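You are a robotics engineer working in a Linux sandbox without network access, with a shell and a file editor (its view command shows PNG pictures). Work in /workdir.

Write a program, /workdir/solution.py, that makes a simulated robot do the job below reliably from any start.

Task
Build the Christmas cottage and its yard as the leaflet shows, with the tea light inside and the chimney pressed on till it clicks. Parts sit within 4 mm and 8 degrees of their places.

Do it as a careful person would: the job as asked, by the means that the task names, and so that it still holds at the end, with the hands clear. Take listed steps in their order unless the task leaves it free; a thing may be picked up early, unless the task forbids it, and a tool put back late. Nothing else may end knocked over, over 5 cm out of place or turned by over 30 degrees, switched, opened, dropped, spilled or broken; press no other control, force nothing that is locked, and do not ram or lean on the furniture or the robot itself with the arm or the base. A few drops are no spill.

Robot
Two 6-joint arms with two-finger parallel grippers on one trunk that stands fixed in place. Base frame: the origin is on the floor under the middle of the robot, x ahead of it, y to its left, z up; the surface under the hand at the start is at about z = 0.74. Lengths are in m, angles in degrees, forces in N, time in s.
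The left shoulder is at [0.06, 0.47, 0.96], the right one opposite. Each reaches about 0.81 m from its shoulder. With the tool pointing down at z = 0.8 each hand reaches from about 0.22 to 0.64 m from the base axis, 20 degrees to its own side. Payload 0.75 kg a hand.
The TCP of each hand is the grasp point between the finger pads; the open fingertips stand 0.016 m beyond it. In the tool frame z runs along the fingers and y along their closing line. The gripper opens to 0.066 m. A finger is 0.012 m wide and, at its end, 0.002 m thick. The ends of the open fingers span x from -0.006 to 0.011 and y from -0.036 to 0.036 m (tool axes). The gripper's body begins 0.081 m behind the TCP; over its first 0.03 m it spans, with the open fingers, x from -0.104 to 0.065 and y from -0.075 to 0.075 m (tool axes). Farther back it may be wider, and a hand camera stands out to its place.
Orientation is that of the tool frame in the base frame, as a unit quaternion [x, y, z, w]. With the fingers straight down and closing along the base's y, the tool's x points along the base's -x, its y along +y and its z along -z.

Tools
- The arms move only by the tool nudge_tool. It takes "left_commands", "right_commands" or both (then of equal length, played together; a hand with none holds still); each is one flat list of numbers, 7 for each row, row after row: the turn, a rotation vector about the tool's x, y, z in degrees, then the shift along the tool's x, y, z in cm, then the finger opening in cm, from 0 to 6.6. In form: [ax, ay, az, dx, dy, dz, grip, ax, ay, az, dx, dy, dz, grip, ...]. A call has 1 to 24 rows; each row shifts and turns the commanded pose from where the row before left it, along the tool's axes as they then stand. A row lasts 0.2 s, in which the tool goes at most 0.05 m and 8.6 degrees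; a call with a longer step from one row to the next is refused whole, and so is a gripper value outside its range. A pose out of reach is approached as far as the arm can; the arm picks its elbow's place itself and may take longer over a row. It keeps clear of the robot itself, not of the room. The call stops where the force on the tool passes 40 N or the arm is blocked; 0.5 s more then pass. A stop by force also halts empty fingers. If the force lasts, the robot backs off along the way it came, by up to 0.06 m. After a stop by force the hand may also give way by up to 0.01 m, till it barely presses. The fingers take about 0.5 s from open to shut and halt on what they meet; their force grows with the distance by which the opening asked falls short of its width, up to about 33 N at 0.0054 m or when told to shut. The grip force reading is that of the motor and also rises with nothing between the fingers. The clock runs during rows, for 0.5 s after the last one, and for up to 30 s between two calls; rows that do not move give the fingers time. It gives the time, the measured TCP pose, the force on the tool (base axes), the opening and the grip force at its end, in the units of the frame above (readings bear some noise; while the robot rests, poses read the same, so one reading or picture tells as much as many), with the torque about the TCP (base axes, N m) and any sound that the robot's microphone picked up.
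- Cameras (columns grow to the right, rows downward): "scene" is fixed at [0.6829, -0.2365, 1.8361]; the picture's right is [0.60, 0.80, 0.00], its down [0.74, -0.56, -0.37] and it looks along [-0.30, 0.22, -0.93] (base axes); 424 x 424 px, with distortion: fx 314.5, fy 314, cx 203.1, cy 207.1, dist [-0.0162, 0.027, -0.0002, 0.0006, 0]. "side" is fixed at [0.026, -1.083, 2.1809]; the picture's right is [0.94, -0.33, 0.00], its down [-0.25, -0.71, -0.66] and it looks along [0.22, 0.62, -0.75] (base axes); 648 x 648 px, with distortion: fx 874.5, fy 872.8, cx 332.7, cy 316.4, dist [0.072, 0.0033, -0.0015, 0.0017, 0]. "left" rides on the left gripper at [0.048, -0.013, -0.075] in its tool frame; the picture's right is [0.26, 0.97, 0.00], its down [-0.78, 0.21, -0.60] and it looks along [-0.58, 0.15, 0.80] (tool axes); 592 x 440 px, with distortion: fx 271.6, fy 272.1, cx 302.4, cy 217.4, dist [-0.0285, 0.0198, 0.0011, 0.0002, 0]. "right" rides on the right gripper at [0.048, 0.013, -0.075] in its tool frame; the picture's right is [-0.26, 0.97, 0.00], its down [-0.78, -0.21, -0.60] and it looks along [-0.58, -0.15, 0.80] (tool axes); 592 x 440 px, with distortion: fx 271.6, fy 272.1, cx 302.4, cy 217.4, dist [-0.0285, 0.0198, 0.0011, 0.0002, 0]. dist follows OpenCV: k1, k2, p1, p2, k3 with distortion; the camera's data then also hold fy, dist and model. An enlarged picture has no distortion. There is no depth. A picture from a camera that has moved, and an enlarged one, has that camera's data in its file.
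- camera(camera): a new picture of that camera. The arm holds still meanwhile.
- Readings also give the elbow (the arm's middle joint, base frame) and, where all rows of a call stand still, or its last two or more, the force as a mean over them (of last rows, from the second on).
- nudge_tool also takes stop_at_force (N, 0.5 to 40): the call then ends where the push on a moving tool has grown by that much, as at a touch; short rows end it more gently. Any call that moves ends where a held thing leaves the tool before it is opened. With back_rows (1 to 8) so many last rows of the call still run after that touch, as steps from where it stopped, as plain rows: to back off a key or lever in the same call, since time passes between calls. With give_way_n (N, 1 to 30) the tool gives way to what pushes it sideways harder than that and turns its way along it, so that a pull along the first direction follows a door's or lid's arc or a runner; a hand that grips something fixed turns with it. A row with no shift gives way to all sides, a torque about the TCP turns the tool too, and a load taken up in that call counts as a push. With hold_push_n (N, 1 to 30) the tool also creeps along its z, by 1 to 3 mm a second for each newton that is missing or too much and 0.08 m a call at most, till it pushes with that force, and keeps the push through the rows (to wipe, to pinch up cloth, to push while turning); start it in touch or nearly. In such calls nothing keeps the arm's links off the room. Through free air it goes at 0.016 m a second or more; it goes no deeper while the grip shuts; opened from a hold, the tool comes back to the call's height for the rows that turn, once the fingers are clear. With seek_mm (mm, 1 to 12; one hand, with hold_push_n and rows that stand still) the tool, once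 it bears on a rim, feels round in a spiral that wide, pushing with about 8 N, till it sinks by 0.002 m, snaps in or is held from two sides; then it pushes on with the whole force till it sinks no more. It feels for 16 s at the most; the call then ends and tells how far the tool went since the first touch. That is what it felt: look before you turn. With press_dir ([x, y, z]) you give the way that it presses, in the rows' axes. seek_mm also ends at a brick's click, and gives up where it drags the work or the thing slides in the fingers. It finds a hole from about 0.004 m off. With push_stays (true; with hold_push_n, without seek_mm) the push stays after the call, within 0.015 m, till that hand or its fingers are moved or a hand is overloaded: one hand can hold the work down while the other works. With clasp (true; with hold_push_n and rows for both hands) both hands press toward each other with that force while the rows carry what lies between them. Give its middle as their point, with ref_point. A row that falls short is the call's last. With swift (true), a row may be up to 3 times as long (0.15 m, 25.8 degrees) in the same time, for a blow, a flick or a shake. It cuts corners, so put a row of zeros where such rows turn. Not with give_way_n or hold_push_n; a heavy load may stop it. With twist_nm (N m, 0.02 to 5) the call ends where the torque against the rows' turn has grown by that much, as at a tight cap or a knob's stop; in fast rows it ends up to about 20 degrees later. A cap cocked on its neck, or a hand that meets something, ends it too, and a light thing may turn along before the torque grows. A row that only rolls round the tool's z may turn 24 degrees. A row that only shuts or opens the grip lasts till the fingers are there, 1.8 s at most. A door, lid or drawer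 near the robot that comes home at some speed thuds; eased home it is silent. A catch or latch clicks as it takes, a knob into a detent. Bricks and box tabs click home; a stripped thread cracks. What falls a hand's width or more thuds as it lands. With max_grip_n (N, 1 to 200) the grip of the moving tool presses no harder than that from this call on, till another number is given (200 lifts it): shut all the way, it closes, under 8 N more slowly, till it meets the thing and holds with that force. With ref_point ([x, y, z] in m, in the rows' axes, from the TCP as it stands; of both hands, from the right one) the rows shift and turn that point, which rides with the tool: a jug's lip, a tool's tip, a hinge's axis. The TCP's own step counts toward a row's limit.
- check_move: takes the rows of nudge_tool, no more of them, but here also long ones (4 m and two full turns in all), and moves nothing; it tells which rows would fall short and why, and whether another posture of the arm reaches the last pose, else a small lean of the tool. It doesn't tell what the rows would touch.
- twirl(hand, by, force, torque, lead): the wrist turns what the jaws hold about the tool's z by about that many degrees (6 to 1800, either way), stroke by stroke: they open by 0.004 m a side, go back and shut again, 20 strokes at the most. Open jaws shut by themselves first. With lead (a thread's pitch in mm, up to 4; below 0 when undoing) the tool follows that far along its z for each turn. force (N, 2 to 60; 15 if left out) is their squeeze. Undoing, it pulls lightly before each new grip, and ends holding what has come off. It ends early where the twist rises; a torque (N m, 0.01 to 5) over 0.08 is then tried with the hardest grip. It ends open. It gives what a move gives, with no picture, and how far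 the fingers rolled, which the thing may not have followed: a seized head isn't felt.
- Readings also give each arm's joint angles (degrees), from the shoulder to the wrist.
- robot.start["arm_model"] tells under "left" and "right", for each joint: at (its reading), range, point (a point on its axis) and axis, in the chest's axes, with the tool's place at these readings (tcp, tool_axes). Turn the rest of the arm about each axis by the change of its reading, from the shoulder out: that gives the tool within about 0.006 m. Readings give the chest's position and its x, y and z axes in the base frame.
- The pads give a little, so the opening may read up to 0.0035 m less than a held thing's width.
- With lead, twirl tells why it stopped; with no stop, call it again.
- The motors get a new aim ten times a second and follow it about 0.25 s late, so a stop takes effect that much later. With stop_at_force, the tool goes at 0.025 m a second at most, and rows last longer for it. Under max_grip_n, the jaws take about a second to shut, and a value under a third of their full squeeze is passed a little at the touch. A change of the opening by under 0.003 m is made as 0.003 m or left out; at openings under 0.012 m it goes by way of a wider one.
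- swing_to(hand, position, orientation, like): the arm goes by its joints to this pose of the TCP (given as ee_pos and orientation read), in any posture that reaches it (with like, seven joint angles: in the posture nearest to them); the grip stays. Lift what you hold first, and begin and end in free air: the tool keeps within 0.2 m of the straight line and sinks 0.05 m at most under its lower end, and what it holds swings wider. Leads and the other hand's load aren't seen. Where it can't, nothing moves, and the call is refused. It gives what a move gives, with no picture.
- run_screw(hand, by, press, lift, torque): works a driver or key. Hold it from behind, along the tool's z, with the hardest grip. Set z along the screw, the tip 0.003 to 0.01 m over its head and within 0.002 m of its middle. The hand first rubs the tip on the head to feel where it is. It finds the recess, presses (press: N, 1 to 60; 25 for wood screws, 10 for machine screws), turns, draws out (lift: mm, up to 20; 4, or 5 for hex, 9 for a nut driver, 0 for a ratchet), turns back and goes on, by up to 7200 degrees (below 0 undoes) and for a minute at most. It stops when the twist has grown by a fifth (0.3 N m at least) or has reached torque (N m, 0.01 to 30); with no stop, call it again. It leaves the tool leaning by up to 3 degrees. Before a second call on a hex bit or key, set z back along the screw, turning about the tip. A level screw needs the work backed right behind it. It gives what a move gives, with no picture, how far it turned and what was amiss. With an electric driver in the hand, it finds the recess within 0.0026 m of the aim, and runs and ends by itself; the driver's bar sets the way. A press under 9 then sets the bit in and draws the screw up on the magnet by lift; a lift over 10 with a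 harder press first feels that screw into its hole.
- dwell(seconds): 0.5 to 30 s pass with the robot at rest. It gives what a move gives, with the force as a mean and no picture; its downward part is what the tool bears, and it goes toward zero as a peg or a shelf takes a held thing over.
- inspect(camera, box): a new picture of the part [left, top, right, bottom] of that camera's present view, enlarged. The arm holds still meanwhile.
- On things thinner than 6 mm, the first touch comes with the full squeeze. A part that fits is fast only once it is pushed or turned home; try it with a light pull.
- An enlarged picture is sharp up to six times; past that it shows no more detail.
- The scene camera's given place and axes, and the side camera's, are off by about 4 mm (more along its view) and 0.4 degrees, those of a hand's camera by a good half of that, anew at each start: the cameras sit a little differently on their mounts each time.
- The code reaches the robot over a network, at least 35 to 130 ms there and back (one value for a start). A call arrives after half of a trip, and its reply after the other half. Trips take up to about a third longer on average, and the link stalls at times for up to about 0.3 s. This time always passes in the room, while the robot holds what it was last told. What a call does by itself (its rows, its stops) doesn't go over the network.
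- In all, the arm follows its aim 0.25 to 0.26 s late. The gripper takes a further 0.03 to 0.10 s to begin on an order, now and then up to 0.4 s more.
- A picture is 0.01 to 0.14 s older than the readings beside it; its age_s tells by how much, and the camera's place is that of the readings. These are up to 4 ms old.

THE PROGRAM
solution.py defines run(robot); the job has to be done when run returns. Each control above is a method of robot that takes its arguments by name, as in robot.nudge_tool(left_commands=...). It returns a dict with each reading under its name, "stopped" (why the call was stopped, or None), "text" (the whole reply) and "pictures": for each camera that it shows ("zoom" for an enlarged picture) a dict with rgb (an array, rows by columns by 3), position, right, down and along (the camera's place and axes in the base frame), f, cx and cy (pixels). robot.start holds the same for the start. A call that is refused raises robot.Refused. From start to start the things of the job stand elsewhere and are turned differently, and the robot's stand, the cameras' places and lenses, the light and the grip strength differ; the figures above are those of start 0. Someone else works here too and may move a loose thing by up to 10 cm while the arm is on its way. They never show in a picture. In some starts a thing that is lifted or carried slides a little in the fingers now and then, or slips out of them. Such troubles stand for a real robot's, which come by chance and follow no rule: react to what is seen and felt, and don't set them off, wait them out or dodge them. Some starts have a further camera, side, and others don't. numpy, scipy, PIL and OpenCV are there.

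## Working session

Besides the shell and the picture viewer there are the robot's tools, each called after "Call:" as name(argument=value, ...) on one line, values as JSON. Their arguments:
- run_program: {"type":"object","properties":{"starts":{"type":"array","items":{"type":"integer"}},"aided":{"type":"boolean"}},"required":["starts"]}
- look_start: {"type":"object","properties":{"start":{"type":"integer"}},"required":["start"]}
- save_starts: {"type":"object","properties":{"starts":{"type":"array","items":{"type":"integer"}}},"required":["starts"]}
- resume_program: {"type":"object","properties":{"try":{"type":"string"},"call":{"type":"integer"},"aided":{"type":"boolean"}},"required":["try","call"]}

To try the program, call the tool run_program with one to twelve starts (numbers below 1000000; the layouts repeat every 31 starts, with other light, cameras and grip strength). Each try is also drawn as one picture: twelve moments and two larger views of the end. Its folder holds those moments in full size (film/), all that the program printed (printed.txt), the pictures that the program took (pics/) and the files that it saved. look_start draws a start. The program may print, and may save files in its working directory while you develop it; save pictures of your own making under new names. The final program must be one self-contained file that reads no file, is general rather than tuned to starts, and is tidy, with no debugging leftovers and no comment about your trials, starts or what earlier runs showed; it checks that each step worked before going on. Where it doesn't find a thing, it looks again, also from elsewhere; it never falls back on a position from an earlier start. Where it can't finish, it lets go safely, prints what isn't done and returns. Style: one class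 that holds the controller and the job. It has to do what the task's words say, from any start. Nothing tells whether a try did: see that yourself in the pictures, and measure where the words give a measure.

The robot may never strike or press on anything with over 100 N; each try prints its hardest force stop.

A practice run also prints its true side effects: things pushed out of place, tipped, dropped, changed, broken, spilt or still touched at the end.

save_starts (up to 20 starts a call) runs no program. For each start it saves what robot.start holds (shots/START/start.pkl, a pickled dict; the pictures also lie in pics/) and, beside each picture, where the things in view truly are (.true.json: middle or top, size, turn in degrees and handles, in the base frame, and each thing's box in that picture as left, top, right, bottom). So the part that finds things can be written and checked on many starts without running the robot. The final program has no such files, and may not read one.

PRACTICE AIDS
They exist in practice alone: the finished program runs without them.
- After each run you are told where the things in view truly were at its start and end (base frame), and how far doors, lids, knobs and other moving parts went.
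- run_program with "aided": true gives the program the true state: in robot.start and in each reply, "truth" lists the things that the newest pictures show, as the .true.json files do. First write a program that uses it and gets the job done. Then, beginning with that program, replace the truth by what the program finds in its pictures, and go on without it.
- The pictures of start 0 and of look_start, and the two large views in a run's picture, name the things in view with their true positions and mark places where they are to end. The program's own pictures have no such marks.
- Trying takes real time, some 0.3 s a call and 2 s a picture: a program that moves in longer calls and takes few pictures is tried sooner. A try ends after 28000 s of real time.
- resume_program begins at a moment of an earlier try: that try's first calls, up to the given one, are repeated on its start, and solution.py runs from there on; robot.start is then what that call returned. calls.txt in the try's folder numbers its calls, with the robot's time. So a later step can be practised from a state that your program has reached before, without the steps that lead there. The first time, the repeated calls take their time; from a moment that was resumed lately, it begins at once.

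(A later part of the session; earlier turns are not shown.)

```bash
cd /workdir && cat src/f_find.py
```

```text
    # ------------------------------------------------------------ finding the kit

    def family(self, item):
        """The item and all that stands on it."""
        return [item] + [member for other in self.things.values() if other.parent is item for member in self.family(other)]

    def supports(self):
        """The table and the boards."""
        return self.fixed[:1] + [self.things[name] for name in BOARDS]

    def relocate(self, item, frame, spread, parent=None):
        """Notes that the item, with all that stands on it, is somewhere else."""
        members, change = self.family(item), frame @ inverse(item.pose)
        self.put(item, frame, spread, parent)
        for member in members[1:]:
            self.put(member, change @ member.pose, SEATED, member.parent)

    def measure_table(self, shot):
        """Finds the table's edges, and so the wall to its left and the laden side table to its right."""
        proof = evidence(shot.views[0], [thing("backdrop", flat(550, 0, 520))])
        row, column, plain = cells(proof, TABLE_GRID)
        cost = proof.cost[row, column]
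        green = plain & (cost[..., MATERIAL["table"]] < np.minimum(cost[..., MATERIAL["hand"]], 1.4))
        green = ndimage.binary_opening(green, iterations=3)
        (right, top), (left, _) = np.percentile(TABLE_GRID[green][:, 1:] / MM, [0.5, 99.5], axis=0)
        near = np.percentile(TABLE_GRID[0, green.argmax(1)[green.any(1)], 0], 20) / MM
        self.fixed = [fixture(box("table", (near, 1200), (right, left), (top - 30, top))),
                      fixture(box("snow", (0, 1200), (left + 18, left + 100), (top - 30, top + 600), False)), BENCH,
                      fixture(box("hand", (near - 100, 1200), (right - 600, right - 20), (top - 30, top), False)),
                      fixture(box("hand", (near - 100, 1200), (right - 600, right - 130), (top, top + 120), False))]

    def measure_leaflet(self, shots):
        """Rules out the space in which the leaflet stands: the largest patch of the table that is hidden in all shots."""
        seen, bare = np.zeros((2,) + TABLE_GRID.shape[:2], bool)
        for shot in shots:
            proof = evidence(self.aimed(shot).views[0], self.others())
            row, column, plain = cells(proof, TABLE_GRID)
            seen |= plain
            bare |= plain & (proof.cost[row, column, MATERIAL["table"]] < 1.2)
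        inside = (outside(self.fixed[0].shape.solids[0], TABLE_GRID - 0.02 * Z + 0.05 * Y) < 0) & (TABLE_GRID[..., 1] > -0.2)
        hidden = seen & inside & ~ndimage.binary_opening(bare, iterations=2) & (TABLE_GRID[..., 0] < 0.9)
        labels, count = ndimage.label(ndimage.binary_opening(hidden, np.ones((9, 9))))
        if count:
            patch = TABLE_GRID[labels == 1 + np.bincount(labels.ravel())[1:].argmax()] / MM
            foot = patch[patch[:, 0] < patch[:, 0].min() + 120]
            foot = foot[ConvexHull(foot[:, :2]).vertices]
            self.fixed.append(fixture(solid("hand", [point + [x, y, z] for point in foot for y in (-55, 55)
                                                     for x, z in ((-8, 0), (80, 320), (300, 320), (300, 0))], False)))

    def options(self, item, shots, near=None, wrong=()):
        """Where the shots' colours suggest that a thing is: near a point, or anywhere on the table but at the wrong places."""
        members, table = self.family(item), self.fixed[0].shape.solids[0]
        others = self.others(*members) + [fixture(box("hand", *(place[:, None] / MM + [-22, 22]), False)) for place in wrong]
        proofs = [evidence(view, others) for shot in shots for view in self.aimed(shot).views[1:] or shot.views]
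        region = np.c_[table.low[:2], np.minimum(table.high[:2], [0.62 if item.kind in BOARDS else 0.82, 1])]
        if near is not None:
            region = np.clip(near[:2], region[:, 0], region[:, 1])[:, None] + [-0.05, 0.05]
        supports, least = (self.fixed[:1], -0.2) if item.kind in BOARDS else (self.supports(), -0.4 if near is None else -1)
        scale, distinct = np.array([1, 1, 2, 0.04, 0.04, 0.04]), []
        for option in likely_poses(proofs, members, supports, region, stances(item.kind), least):
            borne = outside(table, carry(option.pose, item.shape.middle) * [1, 1, 0] + [0, 0.01, TABLE_TOP - 0.015]) < 0
            if borne and option.share > 0.1 and all(norm(difference(item.kind, option.pose, other.pose) * scale) > 0.015 for other in distinct):
                distinct.append(option)
        return [option for option in distinct if near is None or not mistaken(proofs, item.shape, option.pose)]

    def find_board(self, item, shots):
        """Finds the base, the rack or the board; the edges of it and of what stands on it tell which way round it is."""
        def fitted(frame, chosen):
            self.relocate(item, frame, ROUGHLY)
            fits = [self.fit(shot, self.family(item)) for shot in chosen]
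            return Record(pose=twisted(frame, fits[0].change[:6] * [1, 1, 0, 0, 0, 1]),
                          share=sum(fit.found.sum() for fit in fits) / (sum(fit.seen.sum() for fit in fits) + 30))

        before, frames = item.pose, [option.pose for option in self.options(item, shots)[:12]] + [item.pose]
        rough = sorted((fitted(frame, shots[:1]) for frame in frames + [frames[0] @ flat(0, 0, 0, yaw) for yaw in range(15, 360, 15)]),
                       key=lambda fit: -fit.share)
        best = max((fitted(frame, shots) for fit in rough[:2] for frame in ways_round(fit.pose, 4)), key=lambda fit: fit.share)
        item.sure = best.share > 0.6
        self.relocate(item, best.pose if item.sure else before, ROUGHLY)
        if item.sure:
            self.observe(shots[0], self.family(item))
            self.observe_all(shots[1:])

    def overview(self, *corners):
        """The scene camera's picture, enlarged round these points of the table, or else over each half of it."""
        shot = self.shoot("scene")
        for points in [corners] if corners else [[(x, y * side, 0.76) for x in (0.26, 0.76) for y in (-0.1, 0.6)] for side in (1, -1)]:
            self.enlarge(shot, np.array(points))
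        return shot

    def outlook(self, index):
        """Pictures of the whole table from the scene camera and from both hands, which look from elsewhere each time."""
        for arm in self.arms.values():
            x, y, distance, elevation, azimuth = OUTLOOKS[index % len(OUTLOOKS)]
            side = SIDE[arm.hand]
            tool = eye_pose(arm, np.array([x, y * side, 0.75]), distance, elevation, -azimuth * side)
            if arm.synced:
                self.travel(arm, tool)
            else:
                self.swing(arm, tool)
        return [self.overview(), *map(self.shoot, SIDE)]

    def spot(self, item, shots, wrong=()):
        """Notes where a loose part most likely is, leaving out the places where it was looked for in vain."""
        options = [option for option in self.options(item, shots, None, wrong) if not self.taken(item, option.pose)]
        self.relocate(item, options[0].pose if options else NOWHERE, spread_of(5, 10))
        return bool(options)

    def survey(self):
        """Finds the table, the boards with their stock, and roughly the loose parts."""
        for arm in self.arms.values():
            self.calibrate(arm)
        for name in BOARDS + LOOSE:
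            item = self.add(name, name, NOWHERE, SEATED)
            for member, kind, place in STOCK.get(name, ()):
                self.add(member, kind, NOWHERE @ flat(*place), SEATED, item)
        first = self.overview()
        for index in range(len(OUTLOOKS)):
            shots = self.outlook(index)
            if not self.fixed:
                self.measure_table(shots[0])
            for name in BOARDS:
                if not self.things[name].sure:
                    self.find_board(self.things[name], shots)
            if all(self.things[name].sure for name in BOARDS):
                break
        else:
            raise Trouble("the base, the rack or the board can't be found")
        self.observe_all(shots)
        self.measure_table(self.aimed(shots[0]))
        shots += [first] + self.outlook(index + 1)
        self.observe_all(shots[-3:])
        self.measure_leaflet(shots)
        for name in LOOSE:
            self.spot(self.things[name], shots)

    def pinpoint(self, item):
        """Looks closely from two sides at where a part is thought to be, and finds just how it lies there."""
        target, shots, axis = middle_of(item), [], None
        box_around = target + lattice(*[(step * (item.shape.radius + 0.02), 1) for step in np.eye(3)]) * [1, 1, 0.6]
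        for _ in range(2):
            arm = self.watch_from([view for arm in self.arms.values() if not arm.load
                                   for view in self.viewpoints(arm, [item], target, 0.14 + item.shape.radius, axis, elevation=45)])
            if arm:
                shots.append(self.shoot(arm.hand))
                self.observe_all(shots[-1:])
                axis = np.cross(Z, target - self.enlarge(shots[-1], box_around).views[0].pose[:3, 3])
        shots.append(self.overview(*box_around))
        views, best = [shot.views[-1] for shot in shots], Record(merit=0.9, pose=None)
        options = self.options(item, shots, target)[:5]
        if "tree" not in item.kind:                           # the other parts can be told by their edges alone
            options.append(Record(pose=item.pose, share=0.35, score=options[0].score if options else 1))
        for option in options:
            upright = option.pose[2, 2] > 0.9999
            spread = spread_of((4, 4, 1), (0.7, 0.7, 5)) if upright else spread_of((4, 4, 2), 8)
            fit = align(views, self.others(item), [moved(item, option.pose)], spread, np.zeros(6), (16, 10, 6, 4))
            share = fit.found[0] / (fit.seen[0] + 10)
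            merit = share + option.share * option.score / options[0].score
            self.note("%.2f/%.2f/%.2f" % (option.share, option.score * 1e3, share))
            if merit > best.merit and share > 0.4 and not self.taken(item, twisted(option.pose, fit.change)):
                best = Record(merit=merit, pose=twisted(option.pose, fit.change))
        item.sure = best.pose is not None
        if item.sure:
            self.relocate(item, best.pose, spread_of(2, 3))
            if item.kind == "post":
                self.find_grooves(item, views)
        return shots

    def find_grooves(self, item, views):
        """Turns a post's pose till its grooves lie where the views show dark stripes."""
        frames, depths = ways_round(item.pose, 4), np.zeros(4)
        stripes = np.array([[(9, y, z) for z in range(6, 62, 4)] for y in (-5.5, 0, 5.5)]) * MM
        for index, view in product(range(4), views):
            eye, points = view.pose[:3, 3], carry(frames[index], stripes)
            rays = (points - eye).reshape(-1, 3)
            bare = (cast(self.others(item) + view.hands, eye, unit(rays))[0] > norm(rays)).reshape(3, -1).all(0)
            left, middle, right = np.log(colours_at(view.rgb, project(view, points)).sum(2) + 1)
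            facing = max(-unit(rays[0]) @ frames[index][:3, 0], 0)
            depths[index] += facing ** 2 * np.clip(np.minimum(left, right) - middle - 0.13, -0.13, 0.13) @ bare
        self.note("grooves %s" % depths)
        item.pose = frames[np.argmax(depths + np.roll(depths, -1))]

    def locate(self, item):
        """Finds a part unless its pose is known: first where it was, then all over the table."""
        wrong = []
        for index in range(len(OUTLOOKS) + 2):
            if not item.sure and item.pose[2, 3] > 0:
                wrong.append(middle_of(item))
                self.pinpoint(item)
            if item.sure:
                return
            shots = self.outlook(index)
            self.observe_all(shots)
            self.spot(item, shots, wrong[1:])
        raise Trouble(f"the {item.name} can't be found")

    def look(self, arms, focus, close=None):
        """Corrects the estimate by these hands' pictures, enlarged round some points if they are given.

        A thing of the focus that doesn't show well where it is expected is looked for around there. Gives those not found.
        """
        shots = [self.shoot(arm.hand) if close is None else self.enlarge(self.shoot(arm.hand), close) for arm in arms]
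        shares = self.observe_all(shots)
        for item in focus:
            if self.seek(shots, item):
                shares.update(self.observe_all(shots, self.family(item)))
        return [item.name for item in focus if shares.get(item.name, 1) < 0.5]

    def seek(self, shots, item):
        """Tries the ways in which a thing may have slid, and takes one that fits the shots clearly better, if any."""
        members, (pivot, twists) = self.family(item), self.leeway(item)
        others = self.others(*members)

        def fitted(twist):
            change = twisted(pivot, twist) @ inverse(pivot)
            first, *borne = (moved(member, change @ member.pose) for member in members)
            root = 2.5 * lever((first.pose - pivot)[:3, 3]) @ twists
            fit = align([self.aimed(shot).views[0 if item.kind in BOARDS else -1] for shot in shots], others + borne, [first],
                        root @ root.T + spread_of(0.4, 0.2), np.zeros(6), (12, 7, 4, 2.5) if twist.any() else (4, 2.5))
            return Record(pose=twisted(first.pose, fit.change), found=fit.found[0], share=(fit.found[0] + 15) / (fit.seen[0] + 20))

        if fitted(np.zeros(6)).share > (0.86 if item.holder else 0.74):
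            return False
        for shot in shots:
            if len(shot.views) == 1 and item.kind not in BOARDS:
                self.enlarge(shot, skin_of(item))
        present = fitted(np.zeros(6))
        fits = [fitted(size * twist) for twist in twists.T for size in (-16, -12, -8, -4, 4, 8, 12, 16)
                if abs(size) * norm(twist * np.repeat([1, 2 * item.shape.radius], 3)) > 2.5 * MM]
        best = max([present] + [fit for fit in fits if fit.found >= present.found and not self.buried(item, fit.pose)],
                   key=lambda fit: fit.share - norm((fit.pose - item.pose)[:3, 3]) / 0.5)
        self.note("%.2f>%.2f" % (present.share, best.share))
        if best.share < max(present.share + 0.12 / len(shots), 0.55):
            return False
        change = twisted(item.pose, difference(item.kind, item.pose, best.pose)) @ inverse(item.pose)
        for member in members:
            member.pose = change @ member.pose
        if item.holder:
            item.hold = inverse(item.holder.tool) @ item.pose
        self.unsettle(item, 2)
        return True

    def buried(self, item, frame):
        """Whether more of a thing than its pegs would be in the ground, were it there."""
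        points = carry(frame, item.shape.skin[item.shape.skin[:, 2] >= 0])
        return np.any(points[:, 2] < ground(self.supports(), points) - 3 * MM)

    def taken(self, item, frame):
        """Whether much of a thing would be inside another one whose pose is known, were it there."""
        points = carry(frame, item.shape.patches[:, :3])
        return any(np.mean(np.min([outside(body, carry(inverse(other.pose), points)) for body in other.shape.solids], 0) < 2 * MM) > 0.5
                   for other in self.things.values() if other.sure and other is not item and other.kind not in BOARDS)

    def leeway(self, item):
        """A pivot, and as columns the twists about it by which a thing may slide a little, in the fingers or where it stands."""
        if not item.holder:
            lengthwise = 2 if item.kind == "roof" else 0.7
            spread = spread_of((1, 1, 0), (0, 0, 0.4)) if item.kind in BOARDS else spread_of((lengthwise, 0.7, 0.7), 1)
            return pose(None, item.pose[:3, 3]), both(item.pose[:3, :3]) @ np.sqrt(spread)
        tool = item.holder.tool
        level = unit(np.cross(tool[:3, 1], Z))
        axes = linalg.block_diag(np.c_[level, tool[:3, 1], np.cross(level, tool[:3, 1])], tool[:3, :3])
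        return pose(None, carry(tool, PADS)), axes @ np.sqrt(spread_of((1, 0.2, 1), (max(abs(item.grip.lean) / 16, 0.5), 1.5, 0.5)))

    def unsettle(self, item, size):
        """Allows for a thing's having slid by about that many millimetres."""
        pivot, twists = self.leeway(item)
        axes = item.holder.tool[:3, :3] if item.holder else np.eye(3)
        root = size * both(axes.T) @ lever((item.pose - pivot)[:3, 3]) @ twists
        self.loosen(item, root @ root.T)

    def doubt(self):
        """Allows for the boards' having been nudged, and for the arms' being less well known than was thought."""
        for name in BOARDS:
            self.unsettle(self.things[name], 3)
        for arm in self.arms.values():
            self.spread[arm.slot, arm.slot] += ARM_DOUBT
```

```bash
cd /workdir && cat src/g_handle.py
```

```text
    # ------------------------------------------------------------ handling a part

    def confirm(self, arms, focus, close=None):
        """Looks, and gives up the step if a thing of the focus is not where it should be."""
        for name in self.look(arms, focus, close):
            if not self.things[name].holder:
                self.things[name].sure = False
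            raise Trouble(f"the {name} is not where it was expected")

    def close_on(self, arm, item, grip):
        """Shuts the fingers on a part, which they centre between them."""
        middle = pose(None, PADS)
        off = twist_between(middle, inverse(arm.tool) @ item.pose @ grip.pose @ middle) * [1, 0, 1, 0, 1, 0]
        self.set_grip(arm, 0, max_grip_n=grip.squeeze)
        self.log("closed", item.name, arm.opening * 1e3, grip.width * 1e3, off * U)
        if not max(grip.width - 0.009, 0.0012) < arm.opening < grip.width + 0.006 + 0.012 * abs(grip.lean) * DEG:
            item.faults.append(grip.rank)
            self.set_grip(arm, grip.opening)
            return False
        if item.holder:
            item.holder.load = None
        item.hold, item.holder, item.grip, item.parent = twisted(middle, off) @ inverse(grip.pose @ middle), arm, grip, None
        arm.load, item.done = item, False
        self.refresh()
        self.rebind(item, self.slopes(None, 0 * Z), spread_of(0.2, 0.5))
        self.unsettle(item, 1.2)
        return True

    def reach_for(self, item, link, back=Z):
        """Takes the open fingers round a part, from above or from another direction."""
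        arm, within = link.arm, link.grip.pose
        arm.grip, item.pose = link.opening, link.frame
        try:
            self.travel(arm, shifted(item.pose @ within, 0.045 * back), room=[item.pose @ within])
        except Trouble:
            item.faults.append(link.grip.rank)
            raise
        self.confirm([arm], [item.parent, item] if item.parent else [item], skin_of(item))
        self.move(arm, shifted(item.pose @ within, 0.016 * back), pace=0.015)
        self.move(arm, shifted(item.pose @ within, 0.006 * back), pace=0.01)
        self.move(arm, item.pose @ within, pace=0.006)
        self.settle(arm, item.pose @ within, 1.8 * MM, 2)

    def take(self, item, link, back=Z):
        """Grips a part and lifts it."""
        arm, parent = link.arm, item.parent
        self.reach_for(item, link, back)
        if parent:
            self.unsettle(parent, 2)
        if not self.close_on(arm, item, altered(link.grip, opening=link.opening)):
            item.sure = False
            raise Trouble(f"the fingers missed the {item.name}")
        self.move(arm, shifted(arm.tool, 0.02 * Z), pace=0.008, rest=0, free=False)
        housed = parent is self.things["base"]
        self.move(arm, shifted(arm.tool, max(0.025, housed * PARTS[item.kind].entry) * Z), pace=0.015, rest=2)
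        if link.grip.lean:                                    # the fingers may or may not have pressed the part straight
            item.hold = inverse(swivelled(inverse(item.hold), -X * link.grip.lean / 2))
            self.refresh()
            self.unsettle(item, 4)
            self.look([arm], [item], skin_of(item))
            self.log("FETCH", item.name, link.grip.lean, twist_between(np.eye(4), inverse(item.grip.pose) @ inverse(item.hold)) * U, arm.opening * 1e3)

    def scoop(self, item):
        """Takes a fallen wall by an edge under which a finger has room; it comes straight between the fingers as they rise."""
        body, up, obstacles = item.shape.solids[0], Y * np.sign(item.pose[2, 1]), self.others()
        opening, best = 0.03, Record(cost=np.inf)

        def edge_grip(point, inward, side, lean, offset):
            rotation = turn(np.cross(up, inward) * lean * DEG) @ np.c_[np.cross(side * up, inward), side * up, inward]
            return pose(rotation, point - rotation @ [PADS[0], -side * offset, 0.007])

        for plane in body.planes[np.abs(body.planes[:, 1]) < 0.5]:
            ends = body.corners[(body.corners @ plane[:3] + plane[3] > -0.1 * MM) & (body.corners @ up < 0)]
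            for share, side, lean, arm in product((0.2, 0.35, 0.5, 0.65, 0.8), (1, -1), range(0, 56, 5), self.arms.values()):
                edge = ([share, 1 - share] @ ends, -plane[:3], side)
                tool = item.pose @ edge_grip(*edge, lean, opening / 2 - 0.003)
                cost = sum(self.strain(arm, stage) for stage in (tool, backed(tool, 0.045), shifted(tool, 0.09 * Z)))
                cost += (lean / 25) ** 2 + 2 * abs(share - 0.5) - plane[2]
                stages = (arm_things(arm.hand, backed(tool, back), opening) for back in (0, 0.02, 0.045))
                if cost < best.cost and all(gap(pieces[:2], obstacles, MM) >= MM and gap(pieces[2:], obstacles, 0.008) >= 0.008
                                            for pieces in stages):
                    best = Record(cost=cost, arm=arm, frame=item.pose, opening=opening, straight=edge_grip(*edge, 0, 0.002),
                                  grip=Record(pose=inverse(item.pose) @ tool, width=0.01, rank=-1, squeeze=FULL_SQUEEZE, lean=0))
        if best.cost == np.inf:
            raise Trouble(f"no finger gets under the {item.name}")
        self.log("SCOOP", best.arm.hand, best.cost, best.straight[:3, 3] * 1e3, (item.pose @ best.grip.pose)[:3, 2], item.pose[:3, 1])
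        self.take(item, best, -(item.pose @ best.grip.pose)[:3, 2])
        item.hold, item.grip = inverse(best.straight), altered(PARTS[item.kind].grips[0], rank=-1)
        self.move(best.arm, shifted(best.arm.tool, 0.045 * Z), pace=0.015, rest=2)
        self.unsettle(item, 3)
        self.look([best.arm], [item], skin_of(item))

    def hand_over(self, item, meeting):
        """Passes the held part to the other hand."""
        giver, taker, opening = item.holder, self.partner(item.holder), item.grip.opening
        item.hold, taker.grip = meeting.hold, meeting.grip.opening
        self.travel(giver, meeting.frame @ inverse(item.hold))
        if not self.route(taker, backed(meeting.frame @ meeting.grip.pose, 0.06), 0.012):  # it is trapped behind the giver
            self.withdraw(giver)
            self.withdraw(taker)
            self.travel(giver, meeting.frame @ inverse(item.hold))
        self.travel(taker, backed(item.pose @ meeting.grip.pose, 0.06), alone=True)
        self.unsettle(item, 2)
        self.confirm([giver, taker], [item], skin_of(item))
        self.move(taker, backed(item.pose @ meeting.grip.pose, 0.025), pace=0.015)
        self.look([taker], [item])
        self.move(taker, backed(item.pose @ meeting.grip.pose, 0.008), pace=0.01)
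        self.move(taker, item.pose @ meeting.grip.pose, pace=0.006)
        self.settle(taker, item.pose @ meeting.grip.pose, 1.5 * MM, 3)
        passed = self.close_on(taker, item, meeting.grip)
        if passed:
            self.set_grip(giver, opening)
        leaving = giver if passed else taker
        self.move(leaving, backed(leaving.tool, 0.06), pace=0.015, rest=2)
        if not passed:
            raise Trouble(f"the other hand missed the {item.name}")
        self.confirm([giver, taker], [item], skin_of(item))

    def fit_in(self, item, parent, link):
        """Sets the held part into its seat and lets it go. The other hand watches."""
        arm, helper, entry = item.holder, self.partner(item.holder), PARTS[item.kind].entry
        spot, base = inverse(parent.pose) @ link.frame, self.things["base"]
        bearers = [base, parent] if parent.name == "roof" else [parent]
        feet = item.shape.skin[item.shape.skin[:, 2] < item.shape.skin[:, 2].min() + MM]
        wide = np.ptp(feet[:, 0]) > 0.05 and item.kind not in FLAT_FOOTED

        def over(height, aside=0 * Z):
            return shifted(parent.pose @ spot, height * Z + aside) @ inverse(item.hold)

        def error():
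            return twist_between(parent.pose @ spot, item.pose)

        def entered():
            heights = (carry(item.pose, feet) - carry(parent.pose @ spot, feet))[:, 2]
            return error()[2] < max(entry - 0.0035, 0.0025) and (item.kind in FLAT_FOOTED or heights.max() < entry - 0.002)

        def look(close=False, size=0):
            mouth = carry(shifted(parent.pose @ spot, entry * Z), item.shape.skin[item.shape.skin[:, 2] < 0.02])
            for bearer in bearers:
                self.unsettle(bearer, min(size, 0.7))
            self.unsettle(item, size)
            self.confirm(watchers, bearers + [item], np.vstack([mouth, skin_of(item)]) if close else None)

        self.travel(arm, over(entry + 0.03), room=[over(0)])
        busy = [piece for height in (0, entry + 0.03) for piece in arm_things(arm.hand, over(height), link.opening)]
        views = self.viewpoints(helper, [moved(item, shifted(link.frame, height * Z)) for height in (entry, 0)],
                                link.frame[:3, 3] + (entry + feet[0, 2]) * Z, 0.2, over(0)[:3, 1], busy)
        watchers = [helper, arm] if self.watch_from(views, alone=True) else [arm]
        look(size=2)
        link = self.easiest(arm, item, [parent.pose @ spot], self.held_grip(item), entry + 0.01, np.inf)
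        if not link:
            raise Trouble(f"the {item.name} sits badly in the fingers")
        drift = 0 * Z
        for attempt in range(12):
            closing = unit(arm.tool[:3, 1] * [1, 1, 0])
            aside = np.sqrt(max(attempt - 2, 0)) * MM * (1.2 * np.cos(2.4 * attempt) * np.cross(Z, closing)
                                                         + 0.7 * np.sin(2.4 * attempt) * closing)
            self.move(arm, over(entry + 0.013), pace=0.01, rest=2)
            if attempt % 4 == 0:
                look(close=True)
            for height in (0.008, 0.003):
                self.move(arm, over(entry + height, aside - drift), pace=0.005)
            self.log("hover", error() * U)
            self.move(arm, over(entry - 0.0015, aside - drift), pace=0.003, free=False)
            self.log("touch", error() * U)
            drift += 0.25 * (error()[:3] - aside) * [1, 1, 0]
            self.press(arm, arm.aim, 4, -0.5 * MM * Z)
            self.log("press", error() * U, 4)
            depth = (entry - error()[2]) / MM
            if (1.8 < depth < 4.5 if wide else depth > 1.2 and not entered()) and norm(error()[:2]) < 1.8 * MM + norm(aside):
                self.press(arm, arm.aim, 2.5, -2.5 * MM * Z)
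                self.log("press", error() * U, 10)
            sunk = entered()
            if sunk and wide:
                look(size=1.5)
                self.log("level", error() * U)
            if entered() and self.lower(arm, over, error, look) or self.fast(item):
                break
            self.move(arm, shifted(arm.tool, (entry + 0.02 - error()[2]) * Z), pace=0.008, rest=0, free=False)
            if sunk or attempt % 4 == 1:
                look(size=1)
        else:
            raise Trouble(f"the {item.name} doesn't go in")
        self.let_go(arm, link.opening, parent)
        for bearer in bearers:
            self.unsettle(bearer, 1)
        self.confirm(watchers, bearers + [item], skin_of(item))
        self.log("RESULT", item.name, error() * U)

    def lower(self, arm, over, error, look):
        """Lowers a part that has begun to go in; tells whether it got down to its seat."""
        kind = PARTS[arm.load.kind]
        jams, enough = 0, (0.0015, 0.004, 0.005) if kind.round else (0.0015, 0.002, kind.entry / 4)
        while jams < 3:
            height = error()[2] - 0.012 if error()[2] > 0.016 else -0.002 - 0.0015 * jams
            self.move(arm, over(height), pace=0.006, free=False)
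            self.log("lower", height * 1e3, error() * U)
            if height < 0 or error()[2] > height + 0.004:
                look(size=0.7)
                self.log("lowered", error() * U)
                if error()[2] < enough[jams]:
                    return True
                if norm(error()[3:]) > 5 * DEG and not kind.round:
                    break
                jams += 1
        return False

    def fast(self, item):
        """Whether this is the chimney, and it has clicked onto the roof."""
        return self.clicked and item is self.things["chimney"]

    def press_home(self, item, roof):
        """Presses the chimney down with the shut fingers, ever harder, till it is heard to click."""
        top, roof.done = item.shape.skin[:, 2].max(), False
        grips = [Record(pose=grip_pose(Z * (top + 0.006), 0, 0, tilt), width=0, opening=0.006) for tilt in (0, 15, -15, 30, -30, 45, -45)]
        links = [self.easiest(arm, item, ways_round(item.pose, 24), grip, 0.04) for arm in self.arms.values() for grip in grips]
        if not any(links):
            raise Trouble(f"the {item.name} can't be pressed")
        link = min(filter(None, links), key=lambda link: link.cost - 40 * (link.frame @ link.grip.pose)[2, 2] ** 2)
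        arm, within = link.arm, inverse(item.pose) @ link.frame @ link.grip.pose
        arm.grip = 0.04
        self.travel(arm, shifted(item.pose @ within, 0.035 * Z), room=[item.pose @ within])
        self.confirm([arm], [self.things["base"], item], skin_of(item))
        arm.grip = 0.004
        for height in (0.01, 0, -0.007):
            self.move(arm, shifted(item.pose @ within, height * Z), pace=0.006, free=height >= 0)
        start, shift = arm.aim, 0 * Z
        for force in (5, 10, 15, 20, 25, 29):
            shift += (item.pose @ within - arm.tool)[:3, 3] * [1, 1, 0]
            reply = self.press(arm, start, force, shift)
            self.log("home", force, (inverse(item.pose) @ arm.tool @ inverse(within))[:3, 3] * 1e3, reply[arm.hand + "_ft_force"])
            if self.clicked or reply["stopped"] or carry(arm.tool, 0.017 * Z)[2] < item.pose[2, 3] + top - 0.01:
                break
        self.press(arm, start, 0, 0 * Z)
        arm.grip = 0.04
        self.move(arm, shifted(item.pose @ within, 0.035 * Z), pace=0.012, rest=2, free=False)
        self.check_roof(arm)

    def check_roof(self, arm):
        """Looks where the base, the roof and the chimney are, after the hand has been at them."""
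        focus = [self.things[name] for name in ("base", "roof", "chimney")]
        for item in focus:
            self.unsettle(item, 1.5)
        self.confirm([arm], focus, skin_of(focus[1]))
        self.log("HOME", difference("roof", focus[0].pose @ flat(0, 35, 62), focus[1].pose) * U, difference("chimney", focus[1].pose @ flat(0, 0, 60.5), focus[2].pose) * U)

    def slide_roof(self, roof, base, spot):
        """Slides the roof back along its ridge, by the chimney that is fast on it."""
        chimney = self.things["chimney"]
        plan = self.plan_for(chimney, chimney.pose)
        if not plan:
            raise Trouble("the roof can't be set straight")
        arm = plan.start.arm
        self.reach_for(chimney, plan.start)
        shift = (base.pose @ spot - roof.pose)[:3, 3] * [1, 1, 0]
        off = (chimney.pose @ plan.start.grip.pose - arm.tool)[:3, 3] @ arm.tool[:3, 1]
        goal = shifted(arm.tool, shift + off * arm.tool[:3, 1] + MM * Z)
        self.set_grip(arm, 0, max_grip_n=10)
        self.move(arm, goal, pace=0.004)
        self.settle(arm, goal, 0.8 * MM, 3)
        self.log("SLIDE", shift * 1e3, twist_between(goal, arm.tool) * U)
        self.relocate(roof, shifted(roof.pose, shift), SEATED, base)
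        self.set_grip(arm, plan.start.opening)
        self.move(arm, shifted(arm.tool, 0.045 * Z), pace=0.012, rest=2)
        self.check_roof(arm)

    def set_down(self, item, link):
        """Puts the held part down on level ground, and sees how it comes to rest."""
        arm = item.holder
        self.travel(arm, shifted(link.frame, 0.04 * Z) @ inverse(item.hold), room=[link.frame @ inverse(item.hold)])
        self.unsettle(item, 2)
        self.look([arm], [item], skin_of(item))
        for height in (0.012, -0.001):
            self.move(arm, shifted(link.frame, height * Z) @ inverse(item.hold), pace=0.006, free=height > 0)
        self.let_go(arm, link.opening)
        item.sure = not self.look([arm], [item], skin_of(item)) and link.frame[2, 2] > 0.999
        self.locate(item)

    def release(self, arm):
        """Lowers the held part where it is, till it or the hand is about to touch something, and lets it go."""
        tool = arm.tool
        while gap(self.bulk(arm, tool), self.obstacles(arm), 0.003) >= 0.003 and self.strain(arm, tool) < np.inf:
            tool = shifted(tool, -0.003 * Z)
        self.move(arm, tool, pace=0.01)
        self.let_go(arm, arm.load.grip.opening)

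    def let_go(self, arm, opening, parent=None):
        """Opens the fingers and draws them up, clear of the part."""
        item = self.unload(arm, spread_of(1.5, 2), parent)
        self.set_grip(arm, opening)
        rise = skin_of(item)[:, 2].max() - carry(arm.tool, PADS)[2] + 0.025
        self.move(arm, shifted(arm.tool, min(rise, 0.04) * Z), pace=0.012, rest=2)
```

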